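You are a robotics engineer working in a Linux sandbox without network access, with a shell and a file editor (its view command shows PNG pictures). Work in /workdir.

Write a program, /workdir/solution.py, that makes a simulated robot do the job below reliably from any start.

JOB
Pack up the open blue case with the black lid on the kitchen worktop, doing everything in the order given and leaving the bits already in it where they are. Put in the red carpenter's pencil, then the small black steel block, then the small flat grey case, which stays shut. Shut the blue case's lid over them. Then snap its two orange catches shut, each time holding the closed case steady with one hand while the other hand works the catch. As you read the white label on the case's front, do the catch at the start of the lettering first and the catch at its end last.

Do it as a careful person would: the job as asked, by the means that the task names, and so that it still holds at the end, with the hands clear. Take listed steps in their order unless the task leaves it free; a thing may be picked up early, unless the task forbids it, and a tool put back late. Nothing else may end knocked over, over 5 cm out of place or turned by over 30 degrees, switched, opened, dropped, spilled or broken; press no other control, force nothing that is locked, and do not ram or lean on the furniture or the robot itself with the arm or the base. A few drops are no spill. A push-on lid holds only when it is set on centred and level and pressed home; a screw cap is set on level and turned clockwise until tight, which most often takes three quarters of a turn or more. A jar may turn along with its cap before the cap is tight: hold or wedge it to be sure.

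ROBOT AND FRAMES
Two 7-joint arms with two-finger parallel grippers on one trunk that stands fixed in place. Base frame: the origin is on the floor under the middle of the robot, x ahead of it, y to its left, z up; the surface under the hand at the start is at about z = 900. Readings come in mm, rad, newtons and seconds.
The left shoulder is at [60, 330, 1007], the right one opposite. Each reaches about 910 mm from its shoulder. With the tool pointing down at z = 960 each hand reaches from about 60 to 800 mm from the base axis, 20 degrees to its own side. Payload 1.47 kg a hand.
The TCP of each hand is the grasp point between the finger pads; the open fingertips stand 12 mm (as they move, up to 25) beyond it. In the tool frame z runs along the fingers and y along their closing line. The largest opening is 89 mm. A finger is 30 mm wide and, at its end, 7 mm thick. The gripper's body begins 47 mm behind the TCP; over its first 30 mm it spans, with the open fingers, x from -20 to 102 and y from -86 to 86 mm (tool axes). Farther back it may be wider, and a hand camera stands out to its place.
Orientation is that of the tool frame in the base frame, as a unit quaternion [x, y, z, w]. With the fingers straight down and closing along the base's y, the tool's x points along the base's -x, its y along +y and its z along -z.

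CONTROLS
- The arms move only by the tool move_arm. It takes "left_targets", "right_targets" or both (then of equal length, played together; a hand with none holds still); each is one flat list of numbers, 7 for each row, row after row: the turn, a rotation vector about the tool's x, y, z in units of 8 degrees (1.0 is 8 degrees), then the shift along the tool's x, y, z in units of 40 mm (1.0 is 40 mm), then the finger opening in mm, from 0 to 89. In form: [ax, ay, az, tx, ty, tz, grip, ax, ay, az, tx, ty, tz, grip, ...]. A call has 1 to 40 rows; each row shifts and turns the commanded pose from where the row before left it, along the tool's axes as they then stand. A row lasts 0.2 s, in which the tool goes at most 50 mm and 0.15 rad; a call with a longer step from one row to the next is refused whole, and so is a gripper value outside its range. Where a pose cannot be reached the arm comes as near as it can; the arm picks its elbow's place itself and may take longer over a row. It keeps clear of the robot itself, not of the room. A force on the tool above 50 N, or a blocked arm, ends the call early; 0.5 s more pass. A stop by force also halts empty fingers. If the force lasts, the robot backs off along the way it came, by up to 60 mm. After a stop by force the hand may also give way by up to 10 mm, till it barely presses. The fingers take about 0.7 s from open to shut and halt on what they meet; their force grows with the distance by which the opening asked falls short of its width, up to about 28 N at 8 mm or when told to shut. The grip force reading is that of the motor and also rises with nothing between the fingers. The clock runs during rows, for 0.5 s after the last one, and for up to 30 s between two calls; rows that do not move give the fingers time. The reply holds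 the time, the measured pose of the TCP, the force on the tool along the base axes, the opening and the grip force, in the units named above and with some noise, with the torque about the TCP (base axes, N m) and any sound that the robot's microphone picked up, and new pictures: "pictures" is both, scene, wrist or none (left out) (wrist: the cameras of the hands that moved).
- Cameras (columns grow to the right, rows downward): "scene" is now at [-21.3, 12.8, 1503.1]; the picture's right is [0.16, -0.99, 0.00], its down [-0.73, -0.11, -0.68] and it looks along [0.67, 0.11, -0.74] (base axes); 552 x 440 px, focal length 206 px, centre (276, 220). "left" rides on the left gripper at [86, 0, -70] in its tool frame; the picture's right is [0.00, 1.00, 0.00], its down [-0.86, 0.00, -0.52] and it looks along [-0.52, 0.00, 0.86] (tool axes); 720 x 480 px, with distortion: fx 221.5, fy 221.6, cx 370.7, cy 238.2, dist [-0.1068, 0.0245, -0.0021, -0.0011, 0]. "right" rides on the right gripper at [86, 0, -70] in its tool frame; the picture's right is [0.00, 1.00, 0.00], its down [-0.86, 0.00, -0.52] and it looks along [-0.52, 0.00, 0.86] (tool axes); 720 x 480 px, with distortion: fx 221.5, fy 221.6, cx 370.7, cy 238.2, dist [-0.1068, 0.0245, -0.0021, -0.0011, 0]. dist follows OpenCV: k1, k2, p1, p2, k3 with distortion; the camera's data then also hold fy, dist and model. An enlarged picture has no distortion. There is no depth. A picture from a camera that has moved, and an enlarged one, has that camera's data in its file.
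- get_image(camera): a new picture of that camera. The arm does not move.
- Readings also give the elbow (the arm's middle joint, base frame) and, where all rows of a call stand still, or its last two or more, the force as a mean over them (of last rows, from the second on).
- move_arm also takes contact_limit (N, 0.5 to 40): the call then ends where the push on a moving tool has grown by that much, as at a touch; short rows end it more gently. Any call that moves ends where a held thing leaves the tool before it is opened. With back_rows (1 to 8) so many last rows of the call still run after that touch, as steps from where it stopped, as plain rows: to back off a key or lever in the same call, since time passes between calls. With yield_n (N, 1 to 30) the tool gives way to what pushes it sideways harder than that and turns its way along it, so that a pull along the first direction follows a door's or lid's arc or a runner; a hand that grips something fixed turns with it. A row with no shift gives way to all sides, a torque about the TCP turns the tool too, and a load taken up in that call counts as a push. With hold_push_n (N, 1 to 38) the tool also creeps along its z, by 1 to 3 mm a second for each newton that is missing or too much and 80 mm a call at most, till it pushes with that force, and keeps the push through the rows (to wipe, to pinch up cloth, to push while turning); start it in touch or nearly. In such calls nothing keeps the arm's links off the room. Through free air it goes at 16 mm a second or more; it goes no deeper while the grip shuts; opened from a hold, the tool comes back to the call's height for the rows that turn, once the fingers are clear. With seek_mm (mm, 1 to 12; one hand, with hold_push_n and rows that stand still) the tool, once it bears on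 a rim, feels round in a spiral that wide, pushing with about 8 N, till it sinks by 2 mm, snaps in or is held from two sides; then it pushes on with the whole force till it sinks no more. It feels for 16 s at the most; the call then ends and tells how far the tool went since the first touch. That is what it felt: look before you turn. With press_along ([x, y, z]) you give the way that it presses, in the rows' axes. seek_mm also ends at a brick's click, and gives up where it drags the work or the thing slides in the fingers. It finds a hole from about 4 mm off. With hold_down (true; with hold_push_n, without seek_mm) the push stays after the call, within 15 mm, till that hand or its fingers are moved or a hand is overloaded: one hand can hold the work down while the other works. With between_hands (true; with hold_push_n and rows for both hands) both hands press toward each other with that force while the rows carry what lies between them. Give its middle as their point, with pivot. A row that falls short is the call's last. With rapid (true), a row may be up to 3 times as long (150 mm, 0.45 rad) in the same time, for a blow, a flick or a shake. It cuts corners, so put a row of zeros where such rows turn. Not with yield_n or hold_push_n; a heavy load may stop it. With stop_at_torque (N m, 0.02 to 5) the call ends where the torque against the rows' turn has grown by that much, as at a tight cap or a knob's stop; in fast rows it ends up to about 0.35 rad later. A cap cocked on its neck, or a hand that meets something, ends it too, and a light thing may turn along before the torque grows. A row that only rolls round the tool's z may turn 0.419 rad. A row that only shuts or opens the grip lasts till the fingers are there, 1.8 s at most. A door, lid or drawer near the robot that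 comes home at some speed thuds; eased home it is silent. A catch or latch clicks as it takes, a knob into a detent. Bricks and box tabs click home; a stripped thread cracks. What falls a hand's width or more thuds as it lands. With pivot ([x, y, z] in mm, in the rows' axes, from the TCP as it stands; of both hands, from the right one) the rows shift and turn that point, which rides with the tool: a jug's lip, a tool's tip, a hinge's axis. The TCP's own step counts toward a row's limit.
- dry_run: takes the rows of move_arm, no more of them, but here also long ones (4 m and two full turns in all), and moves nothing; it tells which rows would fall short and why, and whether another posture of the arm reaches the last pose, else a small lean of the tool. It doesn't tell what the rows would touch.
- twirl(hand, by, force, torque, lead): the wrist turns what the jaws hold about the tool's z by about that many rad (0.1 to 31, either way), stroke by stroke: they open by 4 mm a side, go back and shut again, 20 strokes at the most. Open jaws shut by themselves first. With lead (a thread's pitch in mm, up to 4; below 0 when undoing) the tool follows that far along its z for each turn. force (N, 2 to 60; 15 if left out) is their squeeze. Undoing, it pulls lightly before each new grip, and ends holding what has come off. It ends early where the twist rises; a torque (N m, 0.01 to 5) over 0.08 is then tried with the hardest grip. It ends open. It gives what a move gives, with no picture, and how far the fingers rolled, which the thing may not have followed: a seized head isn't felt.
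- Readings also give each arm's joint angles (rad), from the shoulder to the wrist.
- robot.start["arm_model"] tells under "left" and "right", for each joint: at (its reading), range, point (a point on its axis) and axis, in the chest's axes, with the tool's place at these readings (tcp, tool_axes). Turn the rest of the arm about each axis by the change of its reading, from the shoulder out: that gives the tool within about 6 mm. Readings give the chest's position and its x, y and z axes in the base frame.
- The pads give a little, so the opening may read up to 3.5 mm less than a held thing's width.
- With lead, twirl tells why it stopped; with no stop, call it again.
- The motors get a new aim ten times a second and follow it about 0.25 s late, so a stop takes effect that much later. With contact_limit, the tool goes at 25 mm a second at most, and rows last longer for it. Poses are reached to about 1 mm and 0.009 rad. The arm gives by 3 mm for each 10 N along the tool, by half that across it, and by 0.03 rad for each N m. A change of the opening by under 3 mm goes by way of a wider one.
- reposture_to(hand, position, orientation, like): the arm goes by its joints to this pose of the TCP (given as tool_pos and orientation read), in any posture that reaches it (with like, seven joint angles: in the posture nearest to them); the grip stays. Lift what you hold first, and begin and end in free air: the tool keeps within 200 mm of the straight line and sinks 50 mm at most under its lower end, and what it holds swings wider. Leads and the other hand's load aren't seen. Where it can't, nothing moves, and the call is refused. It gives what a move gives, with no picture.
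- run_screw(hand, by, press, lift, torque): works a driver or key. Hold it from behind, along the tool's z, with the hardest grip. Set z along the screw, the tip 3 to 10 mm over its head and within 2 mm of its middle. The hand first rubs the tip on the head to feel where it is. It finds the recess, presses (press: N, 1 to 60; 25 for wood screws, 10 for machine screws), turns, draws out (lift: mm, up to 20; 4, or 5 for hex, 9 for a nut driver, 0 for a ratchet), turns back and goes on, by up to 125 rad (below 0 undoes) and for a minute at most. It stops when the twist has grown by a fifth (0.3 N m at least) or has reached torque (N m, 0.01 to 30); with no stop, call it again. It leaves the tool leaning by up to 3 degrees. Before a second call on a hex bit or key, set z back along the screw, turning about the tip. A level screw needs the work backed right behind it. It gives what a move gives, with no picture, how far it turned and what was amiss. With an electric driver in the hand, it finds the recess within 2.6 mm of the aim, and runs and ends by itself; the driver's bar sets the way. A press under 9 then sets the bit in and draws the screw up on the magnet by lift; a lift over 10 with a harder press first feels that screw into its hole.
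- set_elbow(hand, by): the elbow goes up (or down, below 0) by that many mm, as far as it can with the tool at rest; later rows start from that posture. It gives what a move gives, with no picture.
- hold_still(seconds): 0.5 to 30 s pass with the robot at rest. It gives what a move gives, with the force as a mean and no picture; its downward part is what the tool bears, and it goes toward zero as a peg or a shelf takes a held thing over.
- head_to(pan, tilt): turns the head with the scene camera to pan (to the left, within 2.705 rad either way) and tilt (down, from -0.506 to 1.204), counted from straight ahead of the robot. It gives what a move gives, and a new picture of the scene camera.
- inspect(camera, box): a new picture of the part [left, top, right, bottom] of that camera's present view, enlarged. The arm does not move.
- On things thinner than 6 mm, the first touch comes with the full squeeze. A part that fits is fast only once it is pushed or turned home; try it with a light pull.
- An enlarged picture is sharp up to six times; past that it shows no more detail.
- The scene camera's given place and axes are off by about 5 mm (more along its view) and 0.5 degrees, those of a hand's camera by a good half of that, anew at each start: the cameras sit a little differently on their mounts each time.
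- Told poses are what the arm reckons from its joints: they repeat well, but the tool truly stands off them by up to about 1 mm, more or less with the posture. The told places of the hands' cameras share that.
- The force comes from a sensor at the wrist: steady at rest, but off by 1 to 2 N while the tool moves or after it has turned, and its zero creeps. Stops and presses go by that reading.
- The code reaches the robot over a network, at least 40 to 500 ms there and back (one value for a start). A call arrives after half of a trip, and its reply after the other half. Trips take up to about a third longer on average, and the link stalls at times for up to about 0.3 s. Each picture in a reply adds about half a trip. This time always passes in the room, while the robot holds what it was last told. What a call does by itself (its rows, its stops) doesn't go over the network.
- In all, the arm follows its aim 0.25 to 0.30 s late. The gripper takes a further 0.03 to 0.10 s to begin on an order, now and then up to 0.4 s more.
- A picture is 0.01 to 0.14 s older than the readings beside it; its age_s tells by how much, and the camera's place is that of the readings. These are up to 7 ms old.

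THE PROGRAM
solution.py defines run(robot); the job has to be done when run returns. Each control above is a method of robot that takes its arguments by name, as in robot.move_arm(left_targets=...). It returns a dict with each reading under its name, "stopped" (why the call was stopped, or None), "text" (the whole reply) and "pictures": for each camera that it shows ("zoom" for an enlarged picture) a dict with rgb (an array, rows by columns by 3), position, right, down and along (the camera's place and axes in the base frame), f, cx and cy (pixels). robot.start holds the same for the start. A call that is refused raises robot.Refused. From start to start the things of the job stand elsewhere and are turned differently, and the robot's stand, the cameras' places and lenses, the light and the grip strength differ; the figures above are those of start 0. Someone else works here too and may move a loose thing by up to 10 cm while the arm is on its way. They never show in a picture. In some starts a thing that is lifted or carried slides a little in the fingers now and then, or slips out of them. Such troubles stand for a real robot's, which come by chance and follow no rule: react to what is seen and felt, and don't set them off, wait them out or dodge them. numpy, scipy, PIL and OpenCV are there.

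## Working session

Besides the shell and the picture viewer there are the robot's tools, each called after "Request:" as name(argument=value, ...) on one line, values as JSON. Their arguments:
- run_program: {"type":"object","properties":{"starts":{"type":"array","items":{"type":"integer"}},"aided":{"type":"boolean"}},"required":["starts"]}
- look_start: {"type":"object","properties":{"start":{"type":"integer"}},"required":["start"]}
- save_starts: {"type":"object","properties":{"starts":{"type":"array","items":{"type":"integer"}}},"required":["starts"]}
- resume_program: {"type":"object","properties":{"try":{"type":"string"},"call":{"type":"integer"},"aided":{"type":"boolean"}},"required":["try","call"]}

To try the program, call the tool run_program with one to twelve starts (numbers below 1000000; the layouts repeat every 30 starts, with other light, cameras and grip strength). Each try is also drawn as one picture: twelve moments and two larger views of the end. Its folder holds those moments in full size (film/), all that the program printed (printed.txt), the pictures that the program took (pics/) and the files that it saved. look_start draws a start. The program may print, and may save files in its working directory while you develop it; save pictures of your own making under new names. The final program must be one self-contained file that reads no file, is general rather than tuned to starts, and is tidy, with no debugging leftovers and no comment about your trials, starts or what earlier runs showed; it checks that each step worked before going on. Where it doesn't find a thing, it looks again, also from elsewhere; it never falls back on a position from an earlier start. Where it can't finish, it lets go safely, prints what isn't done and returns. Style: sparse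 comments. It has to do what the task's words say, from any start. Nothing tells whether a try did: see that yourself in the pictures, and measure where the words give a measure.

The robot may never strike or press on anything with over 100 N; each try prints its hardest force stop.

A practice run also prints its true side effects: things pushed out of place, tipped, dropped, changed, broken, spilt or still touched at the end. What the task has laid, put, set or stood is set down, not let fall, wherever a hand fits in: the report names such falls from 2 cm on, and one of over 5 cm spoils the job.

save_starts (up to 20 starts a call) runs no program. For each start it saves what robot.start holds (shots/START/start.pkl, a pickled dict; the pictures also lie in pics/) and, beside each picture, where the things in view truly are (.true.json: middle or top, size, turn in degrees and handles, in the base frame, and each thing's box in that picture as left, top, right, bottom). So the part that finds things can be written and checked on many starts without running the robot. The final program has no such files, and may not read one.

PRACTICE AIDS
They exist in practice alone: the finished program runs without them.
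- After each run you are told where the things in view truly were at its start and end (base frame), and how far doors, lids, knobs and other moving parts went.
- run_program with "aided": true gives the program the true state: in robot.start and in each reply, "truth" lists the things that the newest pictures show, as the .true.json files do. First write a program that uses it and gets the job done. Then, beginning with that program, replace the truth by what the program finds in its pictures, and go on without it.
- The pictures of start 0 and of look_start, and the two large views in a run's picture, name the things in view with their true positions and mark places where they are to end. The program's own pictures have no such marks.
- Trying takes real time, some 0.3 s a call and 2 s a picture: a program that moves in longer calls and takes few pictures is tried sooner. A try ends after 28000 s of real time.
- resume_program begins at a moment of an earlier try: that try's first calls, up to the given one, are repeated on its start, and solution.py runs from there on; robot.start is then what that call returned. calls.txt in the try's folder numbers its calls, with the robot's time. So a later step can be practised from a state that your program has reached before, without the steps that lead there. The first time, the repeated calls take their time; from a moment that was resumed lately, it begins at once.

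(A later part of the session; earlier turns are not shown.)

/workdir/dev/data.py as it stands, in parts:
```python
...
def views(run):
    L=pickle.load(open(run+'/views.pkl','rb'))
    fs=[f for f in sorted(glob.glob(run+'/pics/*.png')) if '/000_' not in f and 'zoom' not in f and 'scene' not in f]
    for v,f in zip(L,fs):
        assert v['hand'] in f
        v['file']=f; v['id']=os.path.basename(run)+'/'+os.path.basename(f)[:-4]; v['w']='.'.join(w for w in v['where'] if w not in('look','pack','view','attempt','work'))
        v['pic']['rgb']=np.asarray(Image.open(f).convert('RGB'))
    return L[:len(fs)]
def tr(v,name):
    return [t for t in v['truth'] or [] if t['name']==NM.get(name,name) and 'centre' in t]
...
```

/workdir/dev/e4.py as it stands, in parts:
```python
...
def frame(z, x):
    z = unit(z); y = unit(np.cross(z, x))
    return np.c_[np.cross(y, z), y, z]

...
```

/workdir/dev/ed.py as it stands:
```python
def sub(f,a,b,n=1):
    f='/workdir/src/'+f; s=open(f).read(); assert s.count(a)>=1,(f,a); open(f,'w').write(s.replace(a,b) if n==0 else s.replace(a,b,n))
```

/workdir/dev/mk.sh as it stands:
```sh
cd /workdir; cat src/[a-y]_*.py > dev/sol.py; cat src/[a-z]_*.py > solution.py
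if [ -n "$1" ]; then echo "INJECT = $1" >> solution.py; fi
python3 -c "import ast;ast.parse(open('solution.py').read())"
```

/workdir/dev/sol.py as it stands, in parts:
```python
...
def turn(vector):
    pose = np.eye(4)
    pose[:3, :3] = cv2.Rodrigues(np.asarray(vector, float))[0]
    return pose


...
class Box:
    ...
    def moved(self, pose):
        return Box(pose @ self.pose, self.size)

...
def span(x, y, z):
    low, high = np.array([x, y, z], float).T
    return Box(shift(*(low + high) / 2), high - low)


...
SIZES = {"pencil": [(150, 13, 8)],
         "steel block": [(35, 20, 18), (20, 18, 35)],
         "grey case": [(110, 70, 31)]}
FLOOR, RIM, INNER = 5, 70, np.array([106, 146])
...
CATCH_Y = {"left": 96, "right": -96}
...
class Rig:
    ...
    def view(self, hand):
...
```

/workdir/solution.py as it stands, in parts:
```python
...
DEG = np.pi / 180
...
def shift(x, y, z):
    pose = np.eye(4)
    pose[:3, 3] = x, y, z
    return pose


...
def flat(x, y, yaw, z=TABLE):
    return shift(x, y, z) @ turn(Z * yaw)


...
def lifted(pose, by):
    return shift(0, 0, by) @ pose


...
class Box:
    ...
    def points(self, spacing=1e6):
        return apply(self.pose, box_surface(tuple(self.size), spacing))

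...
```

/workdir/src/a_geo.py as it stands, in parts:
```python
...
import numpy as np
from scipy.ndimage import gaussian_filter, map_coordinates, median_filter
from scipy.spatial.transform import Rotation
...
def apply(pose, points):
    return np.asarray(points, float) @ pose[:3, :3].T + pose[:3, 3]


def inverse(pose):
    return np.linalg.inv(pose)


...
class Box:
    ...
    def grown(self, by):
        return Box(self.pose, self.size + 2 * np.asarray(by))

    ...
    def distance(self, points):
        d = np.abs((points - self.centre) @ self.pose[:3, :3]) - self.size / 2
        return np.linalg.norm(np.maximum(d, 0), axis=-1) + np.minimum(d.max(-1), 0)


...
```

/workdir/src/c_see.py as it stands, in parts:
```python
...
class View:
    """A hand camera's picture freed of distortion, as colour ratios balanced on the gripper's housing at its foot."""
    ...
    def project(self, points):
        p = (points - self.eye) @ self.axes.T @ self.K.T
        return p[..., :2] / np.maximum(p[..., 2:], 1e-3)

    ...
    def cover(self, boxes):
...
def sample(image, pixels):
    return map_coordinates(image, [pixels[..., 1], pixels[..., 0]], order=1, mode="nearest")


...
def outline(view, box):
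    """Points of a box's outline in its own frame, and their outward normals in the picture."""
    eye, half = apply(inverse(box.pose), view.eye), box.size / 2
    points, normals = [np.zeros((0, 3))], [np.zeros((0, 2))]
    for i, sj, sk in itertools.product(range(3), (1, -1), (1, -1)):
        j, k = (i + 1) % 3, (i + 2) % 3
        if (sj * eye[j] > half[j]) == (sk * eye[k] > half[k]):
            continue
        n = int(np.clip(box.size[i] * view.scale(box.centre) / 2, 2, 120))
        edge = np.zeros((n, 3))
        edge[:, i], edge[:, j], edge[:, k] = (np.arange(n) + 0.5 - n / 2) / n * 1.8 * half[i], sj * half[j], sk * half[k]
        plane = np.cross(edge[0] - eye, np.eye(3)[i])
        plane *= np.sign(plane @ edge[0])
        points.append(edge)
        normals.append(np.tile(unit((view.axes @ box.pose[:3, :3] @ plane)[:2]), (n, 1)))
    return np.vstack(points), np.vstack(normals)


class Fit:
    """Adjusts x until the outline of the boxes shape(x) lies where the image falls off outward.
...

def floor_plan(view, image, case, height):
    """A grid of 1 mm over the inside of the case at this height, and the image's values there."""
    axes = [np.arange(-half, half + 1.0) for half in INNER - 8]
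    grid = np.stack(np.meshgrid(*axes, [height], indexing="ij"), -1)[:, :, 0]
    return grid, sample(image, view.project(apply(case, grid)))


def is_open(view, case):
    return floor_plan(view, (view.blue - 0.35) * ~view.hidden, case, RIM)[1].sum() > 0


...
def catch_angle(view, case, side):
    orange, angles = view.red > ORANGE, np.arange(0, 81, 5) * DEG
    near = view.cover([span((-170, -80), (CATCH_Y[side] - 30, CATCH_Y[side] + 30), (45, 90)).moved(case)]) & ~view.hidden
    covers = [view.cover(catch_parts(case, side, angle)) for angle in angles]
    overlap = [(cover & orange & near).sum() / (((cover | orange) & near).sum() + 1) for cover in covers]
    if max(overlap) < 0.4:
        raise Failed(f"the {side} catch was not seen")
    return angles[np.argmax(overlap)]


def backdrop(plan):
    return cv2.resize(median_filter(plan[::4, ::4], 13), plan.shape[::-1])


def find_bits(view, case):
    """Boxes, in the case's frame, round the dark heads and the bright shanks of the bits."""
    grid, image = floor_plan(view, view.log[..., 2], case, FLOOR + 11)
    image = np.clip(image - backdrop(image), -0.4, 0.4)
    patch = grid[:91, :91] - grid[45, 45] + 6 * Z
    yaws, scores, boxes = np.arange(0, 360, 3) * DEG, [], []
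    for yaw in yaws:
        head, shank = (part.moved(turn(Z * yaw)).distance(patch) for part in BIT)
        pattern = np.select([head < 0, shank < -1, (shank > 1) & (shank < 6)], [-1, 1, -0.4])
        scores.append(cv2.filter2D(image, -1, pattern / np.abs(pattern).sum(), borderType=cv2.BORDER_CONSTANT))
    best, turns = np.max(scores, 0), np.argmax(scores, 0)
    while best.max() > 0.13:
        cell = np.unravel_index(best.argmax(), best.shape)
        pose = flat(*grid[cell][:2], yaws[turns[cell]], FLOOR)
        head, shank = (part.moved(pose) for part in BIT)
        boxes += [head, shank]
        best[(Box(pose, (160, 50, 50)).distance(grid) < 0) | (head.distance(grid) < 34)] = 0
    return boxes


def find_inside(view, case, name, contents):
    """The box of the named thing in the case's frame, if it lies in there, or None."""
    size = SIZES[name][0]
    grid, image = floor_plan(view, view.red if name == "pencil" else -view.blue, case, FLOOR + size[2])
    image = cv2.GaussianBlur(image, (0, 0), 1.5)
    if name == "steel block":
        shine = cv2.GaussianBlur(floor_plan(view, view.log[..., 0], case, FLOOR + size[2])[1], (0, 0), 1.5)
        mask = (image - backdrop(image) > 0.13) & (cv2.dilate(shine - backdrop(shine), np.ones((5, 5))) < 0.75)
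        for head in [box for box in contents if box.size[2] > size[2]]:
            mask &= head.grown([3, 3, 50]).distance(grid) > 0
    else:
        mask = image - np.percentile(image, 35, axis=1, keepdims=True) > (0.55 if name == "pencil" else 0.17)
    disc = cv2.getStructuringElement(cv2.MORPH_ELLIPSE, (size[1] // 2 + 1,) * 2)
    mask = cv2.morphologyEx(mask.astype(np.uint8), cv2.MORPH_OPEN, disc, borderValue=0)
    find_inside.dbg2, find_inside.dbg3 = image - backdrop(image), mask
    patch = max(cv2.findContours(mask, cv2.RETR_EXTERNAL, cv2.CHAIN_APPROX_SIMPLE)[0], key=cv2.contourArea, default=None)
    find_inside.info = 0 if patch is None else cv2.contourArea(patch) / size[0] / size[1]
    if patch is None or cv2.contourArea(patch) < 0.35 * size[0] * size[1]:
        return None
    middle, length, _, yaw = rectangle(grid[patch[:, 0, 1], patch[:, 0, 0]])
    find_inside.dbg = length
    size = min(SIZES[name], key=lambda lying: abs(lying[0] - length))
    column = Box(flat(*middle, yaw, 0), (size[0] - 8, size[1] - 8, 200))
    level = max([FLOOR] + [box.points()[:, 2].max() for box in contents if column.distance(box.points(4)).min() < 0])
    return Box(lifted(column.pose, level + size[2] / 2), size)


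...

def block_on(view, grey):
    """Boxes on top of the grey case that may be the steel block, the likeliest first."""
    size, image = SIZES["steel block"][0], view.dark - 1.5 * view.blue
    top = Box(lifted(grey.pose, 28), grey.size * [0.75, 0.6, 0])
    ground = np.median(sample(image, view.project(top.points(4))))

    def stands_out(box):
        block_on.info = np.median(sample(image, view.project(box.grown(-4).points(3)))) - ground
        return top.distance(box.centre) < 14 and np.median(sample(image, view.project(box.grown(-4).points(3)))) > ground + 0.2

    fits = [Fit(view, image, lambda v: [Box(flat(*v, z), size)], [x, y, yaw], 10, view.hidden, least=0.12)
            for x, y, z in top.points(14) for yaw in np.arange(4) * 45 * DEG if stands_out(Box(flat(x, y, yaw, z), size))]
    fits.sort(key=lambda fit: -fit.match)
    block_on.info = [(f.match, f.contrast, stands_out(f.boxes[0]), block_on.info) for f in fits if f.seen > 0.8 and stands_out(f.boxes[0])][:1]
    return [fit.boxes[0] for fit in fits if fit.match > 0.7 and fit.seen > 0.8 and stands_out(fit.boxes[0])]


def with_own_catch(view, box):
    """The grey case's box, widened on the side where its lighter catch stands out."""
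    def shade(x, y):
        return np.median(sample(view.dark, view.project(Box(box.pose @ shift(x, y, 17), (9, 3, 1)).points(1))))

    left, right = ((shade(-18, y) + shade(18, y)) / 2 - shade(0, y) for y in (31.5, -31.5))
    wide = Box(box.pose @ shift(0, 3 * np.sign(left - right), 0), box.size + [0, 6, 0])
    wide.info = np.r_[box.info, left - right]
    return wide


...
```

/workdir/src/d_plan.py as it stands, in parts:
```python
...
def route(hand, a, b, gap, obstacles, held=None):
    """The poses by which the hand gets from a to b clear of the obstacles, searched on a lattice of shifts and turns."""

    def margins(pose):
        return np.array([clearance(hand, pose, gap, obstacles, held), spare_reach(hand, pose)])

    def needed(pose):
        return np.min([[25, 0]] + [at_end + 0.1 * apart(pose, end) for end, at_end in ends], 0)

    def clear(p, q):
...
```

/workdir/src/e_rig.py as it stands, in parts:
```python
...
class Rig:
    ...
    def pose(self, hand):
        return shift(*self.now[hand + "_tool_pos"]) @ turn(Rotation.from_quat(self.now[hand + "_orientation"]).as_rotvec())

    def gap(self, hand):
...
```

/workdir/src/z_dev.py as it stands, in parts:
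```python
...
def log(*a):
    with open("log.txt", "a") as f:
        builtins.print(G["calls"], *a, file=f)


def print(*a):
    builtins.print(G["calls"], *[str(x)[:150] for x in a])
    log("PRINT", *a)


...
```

```bash
cd /workdir/dev; cat > /tmp/e.py <<'EOF'
from ed import sub
s=open('/workdir/src/c_see.py').read()
a=s.index('def find_inside'); b=s.index('    patch = max(cv2.findContours')
s=s[:a]+'''def find_inside(view, case, name, contents):
    """The box of the named thing in the case's frame, if it lies in there, or None."""
    size = SIZES[name][0]
    grid = floor_grid(FLOOR + size[2])
    red, drab, bright = (cv2.GaussianBlur(floor_plan(view, image, case, grid), (0, 0), 1.5)
                         for image in (view.red, -view.blue, view.log[..., 1]))
    red -= np.percentile(red, 35, axis=1, keepdims=True)
    if name == "pencil":
        mask, least_width = red > 0.55, 7
    elif name == "grey case":
        mask, least_width = drab - np.percentile(drab, 35, axis=1, keepdims=True) > 0.17, 35
    else:
        others = (maximum_filter(red, 9) > 0.55) | (maximum_filter(bright - backdrop(bright), 5) > 0.6)
        for head in [box for box in contents if box.size[2] > size[2]]:
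            others |= head.grown([3, 3, 50]).distance(grid) < 0
        mask, least_width = (drab - backdrop(drab) > 0.125) & ~others, 15
    disc = cv2.getStructuringElement(cv2.MORPH_ELLIPSE, (least_width, least_width))
    mask = cv2.morphologyEx(mask.astype(np.uint8), cv2.MORPH_OPEN, disc, borderValue=0)
    find_inside.dbg2, find_inside.dbg3 = drab - np.percentile(drab, 35, axis=1, keepdims=True), mask
'''+s[b:]
open('/workdir/src/c_see.py','w').write(s)
sub('c_see.py','''def floor_plan(view, image, case, height):
    """A grid of 1 mm over the inside of the case at this height, and the image's values there."""
    axes = [np.arange(-half, half + 1.0) for half in INNER - 8]
    grid = np.stack(np.meshgrid(*axes, [height], indexing="ij"), -1)[:, :, 0]
    return grid, sample(image, view.project(apply(case, grid)))
''','''def floor_grid(height):
    """Points 1 mm apart over the inside of the case, in its frame."""
    axes = [np.arange(-half, half + 1.0) for half in INNER - 8]
    return np.stack(np.meshgrid(*axes, [height], indexing="ij"), -1)[:, :, 0]


def floor_plan(view, image, case, grid):
    return sample(image, view.project(apply(case, grid)))
''')
sub('c_see.py','case, RIM)[1].sum()','case, floor_grid(RIM)).sum()')
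sub('c_see.py','''    grid, image = floor_plan(view, view.log[..., 2], case, FLOOR + 11)
''','''    grid = floor_grid(FLOOR + 11)
    image = floor_plan(view, view.log[..., 2], case, grid)
''')
sub('a_geo.py','map_coordinates, median','map_coordinates, maximum_filter, median')
EOF
PYTHONPATH=. python3 /tmp/e.py; sh mk.sh; export OMP_NUM_THREADS=1; python3 h2.py '01[1-9]_*' | tr '|' '\n' | grep -E '!!|-0\.[1-9]| 0\.[3-6]' | tr '\n' '|'; cat > h5.py <<'EOF'
import sys
from data import *
R={}
for run in sorted(glob.glob('../runs/'+sys.argv[1])):
  if not os.path.exists(run+'/views.pkl'): continue
  for v in views(run):
    if 'look_down' in v['w'] and v['lid'] and 'shut' not in v['w']:
        T=v['tool']; w=View(v['pic'],T[:3,:3]@np.median(v['offsets'] or [np.zeros(3)],0))
        for n in ('pencil','grey case'):
            r=find_inside(w,v['case'],n,[]); t=tr(v,n)
            isin=bool(t) and (np.abs(apply(inverse(v['case']),t[0]['centre'])[:2])<INNER).all()
            if n not in v['packed']: R.setdefault((n,bool(isin)),[]).append((round(find_inside.info,2),run[8:]))
for k,a in R.items(): a.sort(); print(k,len(a),a[:5] if k[1] else a[-3:])
EOF
python3 h5.py '01[1-9]_*'
```

```text
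 011_16 0.63L30e1 | 013_33 *-0.00 0.68L34e2 | 013_37 *-0.23 1.07L37e2 | 016_111 *-0.21 0.89L39e2 | 017_72 *-0.21 *-0.00 *-0.00 *-0.00 *-0.00 | 019_37 *-0.00 !!0.52L22e8 |('pencil', False) 65 [(0, '019_start52'), (0, '019_start52'), (0, '019_start65')]
('grey case', False) 212 [(0.29, '017_start64'), (0.29, '017_start64'), (0.33, '017_start64')]
('pencil', True) 51 [(0.78, '018_start36'), (1.03, '011_start28'), (1.03, '014_start79'), (1.05, '011_start15'), (1.05, '012_start1')]
('grey case', True) 44 [(0.51, '013_start34'), (0.52, '014_start85'), (0.54, '014_start42'), (0.56, '011_start8'), (0.59, '013_start41')]
```

```bash
cd /workdir/dev; cat > /tmp/e.py <<'EOF'
from ed import sub
sub('c_see.py','''    if name == "pencil":
        mask, least_width = red > 0.55, 7
    elif name == "grey case":
        mask, least_width = drab - np.percentile(drab, 35, axis=1, keepdims=True) > 0.17, 35
    else:
        others = (maximum_filter(red, 9) > 0.55) | (maximum_filter(bright - backdrop(bright), 5) > 0.6)
''','''    others = (maximum_filter(red, 9) > 0.55) | (maximum_filter(bright - backdrop(bright), 5) > 0.6)
    if name == "pencil":
        mask, least_width = red > 0.55, 7
    elif name == "grey case":
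        mask, least_width = (drab - np.percentile(drab, 35, axis=1, keepdims=True) > 0.13) & ~others, 35
    else:
''')
EOF
PYTHONPATH=. python3 /tmp/e.py; sh mk.sh; export OMP_NUM_THREADS=1; python3 h5.py '01[1-9]_*'
```

```text
('pencil', False) 65 [(0, '019_start52'), (0, '019_start52'), (0, '019_start65')]
('grey case', False) 212 [(0.16, '018_start34'), (0.17, '016_start111'), (0.18, '014_start78')]
('pencil', True) 51 [(0.78, '018_start36'), (1.03, '011_start28'), (1.03, '014_start79'), (1.05, '011_start15'), (1.05, '012_start1')]
('grey case', True) 44 [(0.43, '014_start42'), (0.51, '013_start34'), (0.55, '011_start8'), (0.55, '013_start41'), (0.65, '014_start85')]
```

```bash
cd /workdir/dev; cat > /tmp/e.py <<'EOF'
from ed import sub
sub('c_see.py','''    wide = Box(box.pose @ shift(0, 3 * np.sign(left - right), 0), box.size + [0, 6, 0])
    wide.info = np.r_[box.info, left - right]
    return wide
''','''    return Box(box.pose @ shift(0, 3 * np.sign(left - right), 0), box.size + [0, 6, 0])
''')
s=open('/workdir/src/c_see.py').read()
a=s.index('def block_on'); b=s.index('def with_own_catch')
s=s[:a]+'''def block_on(view, grey):
    """Boxes on top of the grey case that may be the steel block, the likeliest first."""
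    size, image = SIZES["steel block"][0], view.dark - 1.5 * view.blue
    top = Box(lifted(grey.pose, 28), grey.size * [0.75, 0.6, 0])

    def shade(box):
        return np.median(sample(image, view.project(box.points(3))))

    def stands_out(box):
        return top.distance(box.centre) < 14 and shade(box.grown(-4)) > shade(top) + 0.2

    def shape(x):
        return [Box(flat(*x, top.centre[2]), size)]

    guesses = [(x, y, yaw) for x, y, _ in top.points(14) for yaw in np.arange(4) * 45 * DEG]
    fits = [Fit(view, image, shape, guess, 10, view.hidden, 0.12) for guess in guesses if stands_out(*shape(guess))]
    fits.sort(key=lambda fit: -fit.match)
    return [fit.boxes[0] for fit in fits if fit.match > 0.7 and fit.seen > 0.8 and stands_out(*fit.boxes)]


'''+s[b:]
open('/workdir/src/c_see.py','w').write(s)
EOF
PYTHONPATH=. python3 /tmp/e.py; cat > final.sh <<'EOF'
cd /workdir; cat src/[a-y]_*.py | grep -v -E '\.(info|dbg[0-9]?)\b' > solution.py
python3 -c "import ast;ast.parse(open('solution.py').read())"; python3 -m pyflakes solution.py 2>&1 | head; wc solution.py; awk 'length>120{print FILENAME": "FNR": "length}' solution.py
EOF
sh mk.sh; sh final.sh
```

```text
python3.13: No module named pyflakes
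 1257  7150 57262 solution.py
solution.py: 260: 121
solution.py: 388: 121
solution.py: 439: 121
solution.py: 479: 121
solution.py: 600: 121
solution.py: 808: 123
```

```bash
cd /workdir/dev; cat > /tmp/e.py <<'EOF'
from ed import sub
sub('c_see.py','''        edge[:, i], edge[:, j], edge[:, k] = (np.arange(n) + 0.5 - n / 2) / n * 1.8 * half[i], sj * half[j], sk * half[k]
''','''        edge[:, i] = (np.arange(n) + 0.5 - n / 2) / n * 1.8 * half[i]
        edge[:, j], edge[:, k] = sj * half[j], sk * half[k]
''')
sub('c_see.py','''    near = view.cover([span((-170, -80), (CATCH_Y[side] - 30, CATCH_Y[side] + 30), (45, 90)).moved(case)]) & ~view.hidden
''','''    near = view.cover([span((-170, -80), (-30, 30), (45, 90)).moved(case @ shift(0, CATCH_Y[side], 0))]) & ~view.hidden
''')
sub('c_see.py','''    patch = max(cv2.findContours(mask, cv2.RETR_EXTERNAL, cv2.CHAIN_APPROX_SIMPLE)[0], key=cv2.contourArea, default=None)
''','''    patches = cv2.findContours(mask, cv2.RETR_EXTERNAL, cv2.CHAIN_APPROX_SIMPLE)[0]
    patch = max(patches, key=cv2.contourArea, default=None)
''')
sub('c_see.py','''            if not (0.55 * size[0] < length < 1.2 * size[0] + slack and 0.55 * size[1] < width < 1.1 * size[1] + slack) \\
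                    or any(np.abs(key - earlier).max() < 6 for earlier in tried):
''','''            sized = 0.55 * size[0] < length < 1.2 * size[0] + slack and 0.55 * size[1] < width < 1.1 * size[1] + slack
            if not sized or any(np.abs(key - earlier).max() < 6 for earlier in tried):
''')
sub('d_plan.py','''"""The poses by which the hand gets from a to b clear of the obstacles, searched on a lattice of shifts and turns."""''','''"""Poses that take the hand from a to b clear of the obstacles, searched on a lattice of shifts and turns."""''')
sub('e_rig.py','''        return shift(*self.now[hand + "_tool_pos"]) @ turn(Rotation.from_quat(self.now[hand + "_orientation"]).as_rotvec())
''','''        orientation = Rotation.from_quat(self.now[hand + "_orientation"])
        return shift(*self.now[hand + "_tool_pos"]) @ turn(orientation.as_rotvec())
''')
EOF
PYTHONPATH=. python3 /tmp/e.py; sh mk.sh; export OMP_NUM_THREADS=1; sed -i 's/def put(j,n,h,g): Job.put(j,n,h,g); j.box=.*/def put(j,n,h,g): j.box=Job.put(j,n,h,g); return j.box/' sim.py; python3 sim.py 3 28;  sh final.sh
```

```text
3 pen l (0, 0, 0, 20, 1) 56.0 4.4 0.0; ste r (3, 0, 0, 22, 2) 70.0 5.1 3.0; gre r (0, 0, 8, 19, 12) 29.5 2.3 2.0;  clr 4 clear_hands.park.travel reach -2 survey.park.travel hands 66 snap.go_by_case 10s
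28 DRAG pencil left [-87.  50.   0.]; pen l (2, 0, 32, 20, 1) 46.4 2.8 10.4; ste r (1, 0, 0, 22, 2) 9.5 6.5 4.4; gre r (0, 0, 0, 19, 12) 34.0 3.7 0.0;  clr 5 snap.park.travel reach -6 survey.park.travel hands 52 snap.go_by_case 12s
python3.13: No module named pyflakes
 1260  7157 57318 solution.py
```

Request:
run_program(starts=[200,201,202,203,204,205,206,207,208,209])

```text
start 200: the program ran to its end; ended at 257 s after 119 calls; force stops 0; side effects: none; picture: runs/020_start200/film.png
truly, at the start (base frame, mm): carpenter pencil middle [609.0, 344.0, 904.0], turned 105.0 degrees; boring bit case top [465.0, 50.0, 905.0], turned -90.0 degrees; steel spacer middle [382.0, -279.0, 909.0], turned -98.0 degrees; driver bit case middle [487.0, -220.0, 911.0], turned -64.0 degrees; boring bit case lid middle [587.0, 50.0, 1085.0], turned to 95.0 degrees (shut 0.0, open 105.0); boring bit case middle [465.0, 50.0, 935.0], turned -90.0 degrees; left case catch middle [333.0, 146.0, 966.0], turned to 45.0 degrees (shut 0.0, open 80.0); right case catch middle [333.0, -46.0, 966.0], turned to 45.0 degrees (shut 0.0, open 80.0); screw clamp middle [599.0, 338.0, 1471.0], turned -90.0 degrees; boring bit middle [409.0, -11.0, 916.0], turned -92.0 degrees; boring bit middle [410.0, 109.0, 916.0], turned -86.0 degrees; boring bit middle [465.0, -10.0, 916.0], turned -92.0 degrees; driver bit case catch middle [453.0, -236.0, 928.0], turned to -0.0 degrees (shut 0.0, open 80.0); driver bit case lid middle [487.0, -220.0, 929.0], turned to -0.0 degrees (shut 0.0, open 105.0); boring bit middle [465.0, 109.0, 916.0], turned -88.0 degrees
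truly, at the end (base frame, mm): boring bit case lid middle [465.0, 50.0, 977.0], turned to -0.0 degrees (shut 0.0, open 105.0); boring bit case middle [466.0, 50.0, 935.0], turned -90.0 degrees; left case catch middle [353.0, 146.0, 973.0], turned to -0.0 degrees (shut 0.0, open 80.0); right case catch middle [352.0, -46.0, 973.0], turned to 0.1 degrees (shut 0.0, open 80.0); screw clamp middle [599.0, 338.0, 1471.0], turned -90.0 degrees
truly, parts that move: boring bit case lid turns from 0 (shut) to 105 (open) degrees: 95 at the start, -0 to 95.1 on the way, -0 at the end; left case catch turns from 0 (shut) to 80 (open) degrees: 45 at the start, 0 to 45.2 on the way, -0 at the end; right case catch turns from 0 (shut) to 80 (open) degrees: 45 at the start, 0.1 to 45.2 on the way, 0.1 at the end; driver bit case catch turns from 0 (shut) to 80 (open) degrees: -0 at the start, -0 to -0 on the way, -0 at the end; driver bit case lid turns from 0 (shut) to 105 (open) degrees: -0 at the start, -0 to -0 on the way, -0 at the end; dishwasher start button slides from 0 (shut) to 4 (open) mm: -0 at the start, -0 to -0 on the way, -0 at the end
The case is packed and latched.

start 201: the program ran to its end; ended at 257 s after 124 calls; force stops 0; side effects: none; picture: runs/020_start201/film.png
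truly, at the start (base frame, mm): carpenter pencil middle [488.0, 395.0, 904.0], turned 102.0 degrees; boring bit case top [480.0, 122.0, 905.0], turned -88.0 degrees; steel spacer middle [485.0, -278.0, 909.0], turned 66.0 degrees; driver bit case middle [496.0, -149.0, 911.0], turned -87.0 degrees; boring bit case lid middle [602.0, 127.0, 1085.0], turned to 95.0 degrees (shut 0.0, open 105.0); boring bit case middle [480.0, 122.0, 935.0], turned -88.0 degrees; left case catch middle [344.0, 213.0, 966.0], turned to 45.0 degrees (shut 0.0, open 80.0); right case catch middle [352.0, 21.0, 966.0], turned to 45.0 degrees (shut 0.0, open 80.0); driver bit case catch middle [459.0, -151.0, 928.0], turned to -0.0 degrees (shut 0.0, open 80.0); driver bit case lid middle [496.0, -149.0, 929.0], turned to -0.0 degrees (shut 0.0, open 105.0); boring bit middle [423.0, 179.0, 916.0], turned -84.0 degrees; boring bit middle [427.0, 59.0, 916.0], turned -90.0 degrees
truly, at the end (base frame, mm): boring bit case lid middle [480.0, 122.0, 977.0], turned to -0.0 degrees (shut 0.0, open 105.0); boring bit case middle [481.0, 122.0, 935.0], turned -88.0 degrees; left case catch middle [363.0, 214.0, 973.0], turned to -0.0 degrees (shut 0.0, open 80.0); right case catch middle [371.0, 22.0, 973.0], turned to 0.0 degrees (shut 0.0, open 80.0); screw clamp middle [699.0, 388.0, 1471.0], turned -90.0 degrees; clamp pad middle [728.0, 388.0, 1455.0], slid to 0.1 (shut -12.0, open 8.0)
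truly, parts that move: boring bit case lid turns from 0 (shut) to 105 (open) degrees: 95 at the start, -0 to 95.1 on the way, -0 at the end; left case catch turns from 0 (shut) to 80 (open) degrees: 45 at the start, 0 to 45.2 on the way, -0 at the end; right case catch turns from 0 (shut) to 80 (open) degrees: 45 at the start, 0 to 45.2 on the way, 0 at the end; driver bit case catch turns from 0 (shut) to 80 (open) degrees: -0 at the start, -0 to -0 on the way, -0 at the end; driver bit case lid turns from 0 (shut) to 105 (open) degrees: -0 at the start, -0 to -0 on the way, -0 at the end; dishwasher start button slides from 0 (shut) to 4 (open) mm: -0 at the start, -0 to -0 on the way, -0 at the end; clamp pad slides from -12 (shut) to 8 (open) mm: 0.1 at the start, 0.1 to 0.1 on the way, 0.1 at the end
The case is packed and latched.

start 202: the program ran to its end; ended at 384 s after 153 calls; force stops 0; side effects: none; picture: runs/020_start202/film.png
truly, at the start (base frame, mm): carpenter pencil middle [411.0, 339.0, 904.0], turned 52.0 degrees; boring bit case top [640.0, 158.0, 905.0], turned -90.0 degrees; steel spacer middle [405.0, -48.0, 909.0], turned -35.0 degrees; driver bit case middle [636.0, -204.0, 911.0], turned -59.0 degrees; boring bit case lid middle [762.0, 158.0, 1085.0], turned to 95.0 degrees (shut 0.0, open 105.0); boring bit case middle [640.0, 158.0, 935.0], turned -90.0 degrees; left case catch middle [508.0, 254.0, 966.0], turned to 45.0 degrees (shut 0.0, open 80.0); right case catch middle [508.0, 62.0, 966.0], turned to 45.0 degrees (shut 0.0, open 80.0)
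truly, at the end (base frame, mm): boring bit case lid middle [640.0, 158.0, 977.0], turned to -0.0 degrees (shut 0.0, open 105.0); boring bit case middle [641.0, 158.0, 935.0], turned -90.0 degrees; left case catch middle [527.0, 254.0, 973.0], turned to -0.0 degrees (shut 0.0, open 80.0); right case catch middle [527.0, 62.0, 973.0], turned to 0.0 degrees (shut 0.0, open 80.0); screw clamp middle [699.0, 338.0, 1471.0], turned -90.0 degrees
truly, parts that move: boring bit case lid turns from 0 (shut) to 105 (open) degrees: 95 at the start, -0 to 95.1 on the way, -0 at the end; left case catch turns from 0 (shut) to 80 (open) degrees: 45 at the start, 0 to 45.2 on the way, -0 at the end; right case catch turns from 0 (shut) to 80 (open) degrees: 45 at the start, 0 to 45.3 on the way, 0 at the end; driver bit case catch turns from 0 (shut) to 80 (open) degrees: -0 at the start, -0 to -0 on the way, -0 at the end; driver bit case lid turns from 0 (shut) to 105 (open) degrees: -0 at the start, -0 to -0 on the way, -0 at the end; dishwasher start button slides from 0 (shut) to 4 (open) mm: -0 at the start, -0 to -0 on the way, -0 at the end
the right hand was stopped: stopped in row 8 (right hand): the held thing left the tool; the commanded pose is now the measured one
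The case is packed and latched.

start 203: the program ran to its end; ended at 287 s after 129 calls; force stops 0; side effects: none; picture: runs/020_start203/film.png
truly, at the start (base frame, mm): carpenter pencil middle [454.0, 407.0, 904.0], turned 112.0 degrees; boring bit case top [440.0, 100.0, 905.0], turned -90.0 degrees; steel spacer middle [548.0, -105.0, 909.0], turned 131.0 degrees; driver bit case middle [449.0, -199.0, 911.0], turned -113.0 degrees; boring bit case lid middle [562.0, 100.0, 1085.0], turned to 95.0 degrees (shut 0.0, open 105.0); boring bit case middle [440.0, 100.0, 935.0], turned -90.0 degrees; left case catch middle [308.0, 196.0, 966.0], turned to 45.0 degrees (shut 0.0, open 80.0); right case catch middle [308.0, 4.0, 966.0], turned to 45.0 degrees (shut 0.0, open 80.0); boring bit middle [384.0, 39.0, 916.0], turned -92.0 degrees; work glove middle [693.0, -149.0, 1463.0]; boring bit middle [385.0, 159.0, 916.0], turned -86.0 degrees; boring bit middle [440.0, 40.0, 916.0], turned -92.0 degrees; driver bit case catch middle [415.0, -184.0, 928.0], turned to -0.0 degrees (shut 0.0, open 80.0); driver bit case lid middle [449.0, -199.0, 929.0], turned to -0.0 degrees (shut 0.0, open 105.0); boring bit middle [440.0, 159.0, 916.0], turned -88.0 degrees; boring bit middle [496.0, 38.0, 916.0], turned -91.0 degrees
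truly, at the end (base frame, mm): boring bit case lid middle [440.0, 100.0, 977.0], turned to -0.0 degrees (shut 0.0, open 105.0); boring bit case middle [441.0, 100.0, 935.0], turned -90.0 degrees; left case catch middle [327.0, 196.0, 973.0], turned to -0.0 degrees (shut 0.0, open 80.0); right case catch middle [327.0, 4.0, 973.0], turned to 0.1 degrees (shut 0.0, open 80.0); screw clamp middle [649.0, 388.0, 1471.0], turned -90.0 degrees
truly, parts that move: boring bit case lid turns from 0 (shut) to 105 (open) degrees: 95 at the start, -0 to 95.1 on the way, -0 at the end; left case catch turns from 0 (shut) to 80 (open) degrees: 45 at the start, 0 to 45.2 on the way, -0 at the end; right case catch turns from 0 (shut) to 80 (open) degrees: 45 at the start, 0.1 to 45.3 on the way, 0.1 at the end; driver bit case catch turns from 0 (shut) to 80 (open) degrees: -0 at the start, -0 to -0 on the way, -0 at the end; driver bit case lid turns from 0 (shut) to 105 (open) degrees: -0 at the start, -0 to -0 on the way, -0 at the end
The case is packed and latched.

start 204: the program ran to its end; ended at 260 s after 124 calls; force stops 0; side effects: none; picture: runs/020_start204/film.png
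truly, at the start (base frame, mm): carpenter pencil middle [394.0, 380.0, 904.0], turned -3.0 degrees; boring bit case top [606.0, 100.0, 905.0], turned -90.0 degrees; steel spacer middle [506.0, -304.0, 909.0], turned 112.0 degrees; driver bit case middle [611.0, -214.0, 911.0], turned -92.0 degrees; boring bit case lid middle [728.0, 100.0, 1085.0], turned to 95.0 degrees (shut 0.0, open 105.0); boring bit case middle [606.0, 100.0, 935.0], turned -90.0 degrees; left case catch middle [474.0, 196.0, 966.0], turned to 45.0 degrees (shut 0.0, open 80.0); right case catch middle [474.0, 4.0, 966.0], turned to 45.0 degrees (shut 0.0, open 80.0); work glove middle [643.0, -148.0, 1463.0]
truly, at the end (base frame, mm): boring bit case lid middle [606.0, 100.0, 977.0], turned to -0.0 degrees (shut 0.0, open 105.0); boring bit case middle [607.0, 100.0, 935.0], turned -90.0 degrees; left case catch middle [493.0, 196.0, 973.0], turned to -0.0 degrees (shut 0.0, open 80.0); right case catch middle [493.0, 4.0, 973.0], turned to 0.1 degrees (shut 0.0, open 80.0); screw clamp middle [599.0, 388.0, 1471.0], turned -90.0 degrees; clamp pad middle [628.0, 388.0, 1455.0], slid to 0.1 (shut -12.0, open 8.0); clamp arm middle [591.0, 388.0, 1499.0], slid to 0.0 (shut -31.0, open 55.0)
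truly, parts that move: boring bit case lid turns from 0 (shut) to 105 (open) degrees: 95 at the start, -0 to 95.1 on the way, -0 at the end; left case catch turns from 0 (shut) to 80 (open) degrees: 45 at the start, 0 to 45.2 on the way, -0 at the end; right case catch turns from 0 (shut) to 80 (open) degrees: 45 at the start, 0.1 to 45.3 on the way, 0.1 at the end; driver bit case catch turns from 0 (shut) to 80 (open) degrees: -0 at the start, -0 to -0 on the way, -0 at the end; driver bit case lid turns from 0 (shut) to 105 (open) degrees: -0 at the start, -0 to -0 on the way, -0 at the end; clamp pad slides from -12 (shut) to 8 (open) mm: 0.1 at the start, 0.1 to 0.1 on the way, 0.1 at the end; clamp arm slides from -31 (shut) to 55 (open) mm: 0 at the start, 0 to 0 on the way, 0 at the end
The case is packed and latched.

start 205: the program ran to its end; ended at 291 s after 121 calls; force stops 0; side effects: none; picture: runs/020_start205/film.png
truly, at the start (base frame, mm): carpenter pencil middle [470.0, 363.0, 904.0], turned -154.0 degrees; boring bit case top [478.0, 50.0, 905.0], turned -90.0 degrees; steel spacer middle [579.0, -243.0, 909.0], turned 17.0 degrees; driver bit case middle [465.0, -235.0, 911.0], turned 105.0 degrees; boring bit case lid middle [600.0, 50.0, 1085.0], turned to 95.0 degrees (shut 0.0, open 105.0); boring bit case middle [478.0, 50.0, 935.0], turned -90.0 degrees; left case catch middle [346.0, 146.0, 966.0], turned to 45.0 degrees (shut 0.0, open 80.0); right case catch middle [346.0, -46.0, 966.0], turned to 45.0 degrees (shut 0.0, open 80.0); screw clamp middle [649.0, 338.0, 1471.0], turned -90.0 degrees; boring bit middle [423.0, 109.0, 916.0], turned -86.0 degrees; work glove middle [693.0, -199.0, 1463.0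]; driver bit case lid middle [465.0, -235.0, 929.0], turned to -0.0 degrees (shut 0.0, open 105.0); boring bit middle [422.0, -11.0, 916.0], turned -92.0 degrees; boring bit middle [478.0, 109.0, 916.0], turned -88.0 degrees
truly, at the end (base frame, mm): boring bit case lid middle [478.0, 50.0, 977.0], turned to -0.0 degrees (shut 0.0, open 105.0); boring bit case middle [479.0, 50.0, 935.0], turned -90.0 degrees; left case catch middle [365.0, 146.0, 973.0], turned to -0.0 degrees (shut 0.0, open 80.0); right case catch middle [365.0, -46.0, 973.0], turned to 0.0 degrees (shut 0.0, open 80.0); screw clamp middle [649.0, 338.0, 1471.0], turned -90.0 degrees; clamp pad middle [679.0, 338.0, 1455.0], slid to 0.1 (shut -12.0, open 8.0)
truly, parts that move: boring bit case lid turns from 0 (shut) to 105 (open) degrees: 95 at the start, -0 to 95.1 on the way, -0 at the end; left case catch turns from 0 (shut) to 80 (open) degrees: 45 at the start, 0 to 45.2 on the way, -0 at the end; right case catch turns from 0 (shut) to 80 (open) degrees: 45 at the start, 0 to 45.3 on the way, 0 at the end; driver bit case lid turns from 0 (shut) to 105 (open) degrees: -0 at the start, -0 to -0 on the way, -0 at the end; driver bit case catch turns from 0 (shut) to 80 (open) degrees: -0 at the start, -0 to -0 on the way, -0 at the end; dishwasher start button slides from 0 (shut) to 4 (open) mm: -0 at the start, -0 to -0 on the way, -0 at the end; clamp pad slides from -12 (shut) to 8 (open) mm: 0.1 at the start, 0.1 to 0.1 on the way, 0.1 at the end
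The case is packed and latched.

start 206: the program ran to its end; ended at 263 s after 120 calls; force stops 0; side effects: none; picture: runs/020_start206/film.png
truly, at the start (base frame, mm): carpenter pencil middle [600.0, 422.0, 904.0], turned 151.0 degrees; boring bit case top [563.0, -25.0, 905.0], turned -91.0 degrees; steel spacer middle [441.0, -246.0, 909.0], turned 107.0 degrees; driver bit case middle [542.0, -283.0, 911.0], turned 72.0 degrees; boring bit case lid middle [685.0, -27.0, 1085.0], turned to 95.0 degrees (shut 0.0, open 105.0); boring bit case middle [563.0, -25.0, 935.0], turned -91.0 degrees; left case catch middle [432.0, 73.0, 966.0], turned to 45.0 degrees (shut 0.0, open 80.0); right case catch middle [430.0, -119.0, 966.0], turned to 45.0 degrees (shut 0.0, open 80.0); work glove middle [643.0, -149.0, 1463.0]; screw clamp middle [599.0, 388.0, 1471.0], turned -90.0 degrees
truly, at the end (base frame, mm): boring bit case lid middle [563.0, -25.0, 977.0], turned to -0.0 degrees (shut 0.0, open 105.0); boring bit case middle [564.0, -25.0, 935.0], turned -91.0 degrees; left case catch middle [451.0, 72.0, 973.0], turned to -0.0 degrees (shut 0.0, open 80.0); right case catch middle [449.0, -120.0, 973.0], turned to 0.0 degrees (shut 0.0, open 80.0); screw clamp middle [599.0, 388.0, 1471.0], turned -90.0 degrees; clamp arm middle [591.0, 388.0, 1499.0], slid to 0.0 (shut -31.0, open 55.0)
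truly, parts that move: boring bit case lid turns from 0 (shut) to 105 (open) degrees: 95 at the start, -0 to 95.1 on the way, -0 at the end; left case catch turns from 0 (shut) to 80 (open) degrees: 45 at the start, 0 to 45.2 on the way, -0 at the end; right case catch turns from 0 (shut) to 80 (open) degrees: 45 at the start, 0 to 45.2 on the way, 0 at the end; driver bit case lid turns from 0 (shut) to 105 (open) degrees: -0 at the start, -0 to -0 on the way, -0 at the end; driver bit case catch turns from 0 (shut) to 80 (open) degrees: -0 at the start, -0 to -0 on the way, -0 at the end; dishwasher start button slides from 0 (shut) to 4 (open) mm: -0 at the start, -0 to -0 on the way, -0 at the end; clamp arm slides from -31 (shut) to 55 (open) mm: 0 at the start, 0 to 0 on the way, 0 at the end
The case is packed and latched.

start 207: the program ran to its end; ended at 306 s after 136 calls; force stops 0; side effects: none; picture: runs/020_start207/film.png
truly, at the start (base frame, mm): carpenter pencil middle [310.0, 275.0, 904.0], turned -130.0 degrees; boring bit case top [537.0, 13.0, 905.0], turned -83.0 degrees; steel spacer middle [342.0, -403.0, 909.0], turned -6.0 degrees; driver bit case middle [496.0, -297.0, 911.0], turned 110.0 degrees; boring bit case lid middle [659.0, 28.0, 1085.0], turned to 95.0 degrees (shut 0.0, open 105.0); boring bit case middle [537.0, 13.0, 935.0], turned -83.0 degrees; left case catch middle [394.0, 92.0, 966.0], turned to 45.0 degrees (shut 0.0, open 80.0); right case catch middle [418.0, -98.0, 966.0], turned to 45.0 degrees (shut 0.0, open 80.0); screw clamp middle [599.0, 288.0, 1471.0], turned -90.0 degrees; work glove middle [643.0, -249.0, 1463.0]; boring bit middle [476.0, 65.0, 916.0], turned -79.0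 degrees
truly, at the end (base frame, mm): boring bit case lid middle [537.0, 13.0, 977.0], turned to -0.0 degrees (shut 0.0, open 105.0); boring bit case middle [538.0, 13.0, 935.0], turned -83.0 degrees; left case catch middle [413.0, 94.0, 973.0], turned to -0.0 degrees (shut 0.0, open 80.0); right case catch middle [437.0, -96.0, 973.0], turned to 0.0 degrees (shut 0.0, open 80.0); screw clamp middle [599.0, 288.0, 1471.0], turned -90.0 degrees; screw clamp middle [599.0, 642.0, 1476.0], turned -90.0 degrees; clamp pad middle [628.0, 288.0, 1455.0], slid to 0.1 (shut -12.0, open 8.0); work glove middle [643.0, -249.0, 1463.0]
truly, parts that move: boring bit case lid turns from 0 (shut) to 105 (open) degrees: 95 at the start, -0 to 95.1 on the way, -0 at the end; left case catch turns from 0 (shut) to 80 (open) degrees: 45 at the start, 0 to 45.2 on the way, -0 at the end; right case catch turns from 0 (shut) to 80 (open) degrees: 45 at the start, 0 to 45.3 on the way, 0 at the end; driver bit case lid turns from 0 (shut) to 105 (open) degrees: -0 at the start, -0 to -0 on the way, -0 at the end; driver bit case catch turns from 0 (shut) to 80 (open) degrees: -0 at the start, -0 to -0 on the way, -0 at the end; clamp pad slides from -12 (shut) to 8 (open) mm: 0.1 at the start, 0.1 to 0.1 on the way, 0.1 at the end
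The case is packed and latched.

start 208: the program ran to its end; ended at 381 s after 158 calls; force stops 0; side effects: none; picture: runs/020_start208/film.png
truly, at the start (base frame, mm): carpenter pencil middle [795.0, 75.0, 904.0], turned -179.0 degrees; boring bit case top [640.0, -144.0, 905.0], turned -90.0 degrees; steel spacer middle [549.0, -505.0, 909.0], turned -166.0 degrees; driver bit case middle [640.0, -523.0, 911.0], turned -122.0 degrees; boring bit case lid middle [762.0, -144.0, 1085.0], turned to 95.0 degrees (shut 0.0, open 105.0); boring bit case middle [640.0, -144.0, 935.0], turned -90.0 degrees; left case catch middle [508.0, -48.0, 966.0], turned to 45.0 degrees (shut 0.0, open 80.0); right case catch middle [508.0, -240.0, 966.0], turned to 45.0 degrees (shut 0.0, open 80.0)
truly, at the end (base frame, mm): boring bit case lid middle [640.0, -144.0, 977.0], turned to -0.0 degrees (shut 0.0, open 105.0); boring bit case middle [641.0, -144.0, 935.0], turned -90.0 degrees; left case catch middle [527.0, -48.0, 973.0], turned to -0.0 degrees (shut 0.0, open 80.0); right case catch middle [527.0, -240.0, 973.0], turned to 0.0 degrees (shut 0.0, open 80.0); screw clamp middle [699.0, 338.0, 1471.0], turned -90.0 degrees
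truly, parts that move: boring bit case lid turns from 0 (shut) to 105 (open) degrees: 95 at the start, -0 to 95.1 on the way, -0 at the end; left case catch turns from 0 (shut) to 80 (open) degrees: 45 at the start, 0 to 45.2 on the way, -0 at the end; right case catch turns from 0 (shut) to 80 (open) degrees: 45 at the start, 0 to 45.3 on the way, 0 at the end; driver bit case catch turns from 0 (shut) to 80 (open) degrees: -0 at the start, -0 to -0 on the way, -0 at the end; driver bit case lid turns from 0 (shut) to 105 (open) degrees: -0 at the start, -0 to -0 on the way, -0 at the end; clamp arm slides from -31 (shut) to 55 (open) mm: 0 at the start, 0 to 0 on the way, 0 at the end
the right hand was stopped: stopped in row 7 (right hand): the held thing left the tool; the commanded pose is now the measured one
The case is packed and latched.

start 209: the program ran to its end; ended at 351 s after 133 calls; force stops 0; side effects: none; picture: runs/020_start209/film.png
truly, at the start (base frame, mm): carpenter pencil middle [440.0, 122.0, 904.0], turned 75.0 degrees; boring bit case top [642.0, 50.0, 905.0], turned -90.0 degrees; steel spacer middle [545.0, -343.0, 909.0], turned -105.0 degrees; driver bit case middle [640.0, -220.0, 911.0], turned -119.0 degrees; boring bit case lid middle [764.0, 50.0, 1085.0], turned to 95.0 degrees (shut 0.0, open 105.0); boring bit case middle [642.0, 50.0, 935.0], turned -90.0 degrees; left case catch middle [510.0, 146.0, 966.0], turned to 45.0 degrees (shut 0.0, open 80.0); right case catch middle [510.0, -46.0, 966.0], turned to 45.0 degrees (shut 0.0, open 80.0); work glove middle [693.0, -199.0, 1463.0]
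truly, at the end (base frame, mm): boring bit case lid middle [642.0, 50.0, 977.0], turned to -0.0 degrees (shut 0.0, open 105.0); boring bit case middle [643.0, 50.0, 935.0], turned -90.0 degrees; left case catch middle [529.0, 146.0, 973.0], turned to -0.0 degrees (shut 0.0, open 80.0); right case catch middle [529.0, -46.0, 973.0], turned to 0.0 degrees (shut 0.0, open 80.0); screw clamp middle [649.0, 338.0, 1471.0], turned -90.0 degrees; clamp pad middle [679.0, 338.0, 1455.0], slid to 0.1 (shut -12.0, open 8.0)
truly, parts that move: boring bit case lid turns from 0 (shut) to 105 (open) degrees: 95 at the start, -0 to 95.1 on the way, -0 at the end; left case catch turns from 0 (shut) to 80 (open) degrees: 45 at the start, 0 to 45.2 on the way, -0 at the end; right case catch turns from 0 (shut) to 80 (open) degrees: 45 at the start, 0 to 45.3 on the way, 0 at the end; driver bit case catch turns from 0 (shut) to 80 (open) degrees: -0 at the start, -0 to -0 on the way, -0 at the end; driver bit case lid turns from 0 (shut) to 105 (open) degrees: -0 at the start, -0 to -0 on the way, -0 at the end; dishwasher start button slides from 0 (shut) to 4 (open) mm: -0 at the start, -0 to -0 on the way, -0 at the end; clamp pad slides from -12 (shut) to 8 (open) mm: 0.1 at the start, 0.1 to 0.1 on the way, 0.1 at the end
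the right hand was stopped: stopped in row 7 (right hand): the held thing left the tool; the commanded pose is now the measured one
The case is packed and latched.
```

```bash
cd /workdir/dev; cp ../solution.py good_020.py; export OMP_NUM_THREADS=1; cat > packed.py <<'EOF'
"""Montage of the last overhead picture of the open case in each try."""
import sys,glob,json,cv2,numpy as np
ims=[]
for run in sorted(glob.glob('../runs/'+sys.argv[1])):
    last=None
    for f in sorted(glob.glob(run+'/pics/*_*t.png')):
        im=cv2.imread(f).astype(float)+6; w=np.median(im[-48:,290:430],(0,1)); n=im/w
        b=np.log(n[...,0]/n[...,2])>0.4
        if b[70:285,225:525].mean()>0.5 and b[70:285,560:].mean()<0.15 and b[70:285,:190].mean()<0.15: last=f,im
    f,im=last; im=im[45:315,180:570]; im=(255*np.clip(im/np.percentile(im,97),0,1)**.7).astype(np.uint8)
    cv2.putText(im,f[12:].replace('/pics',''),(4,14),0,.5,(0,255,255)); ims.append(im)
ims+=[ims[0]*0]*(-len(ims)%4)
cv2.imwrite('m.png',np.vstack([np.hstack(ims[i:i+4]) for i in range(0,len(ims),4)]))
EOF
python3 packed.py '020_*'
```

```text
(no output)
```

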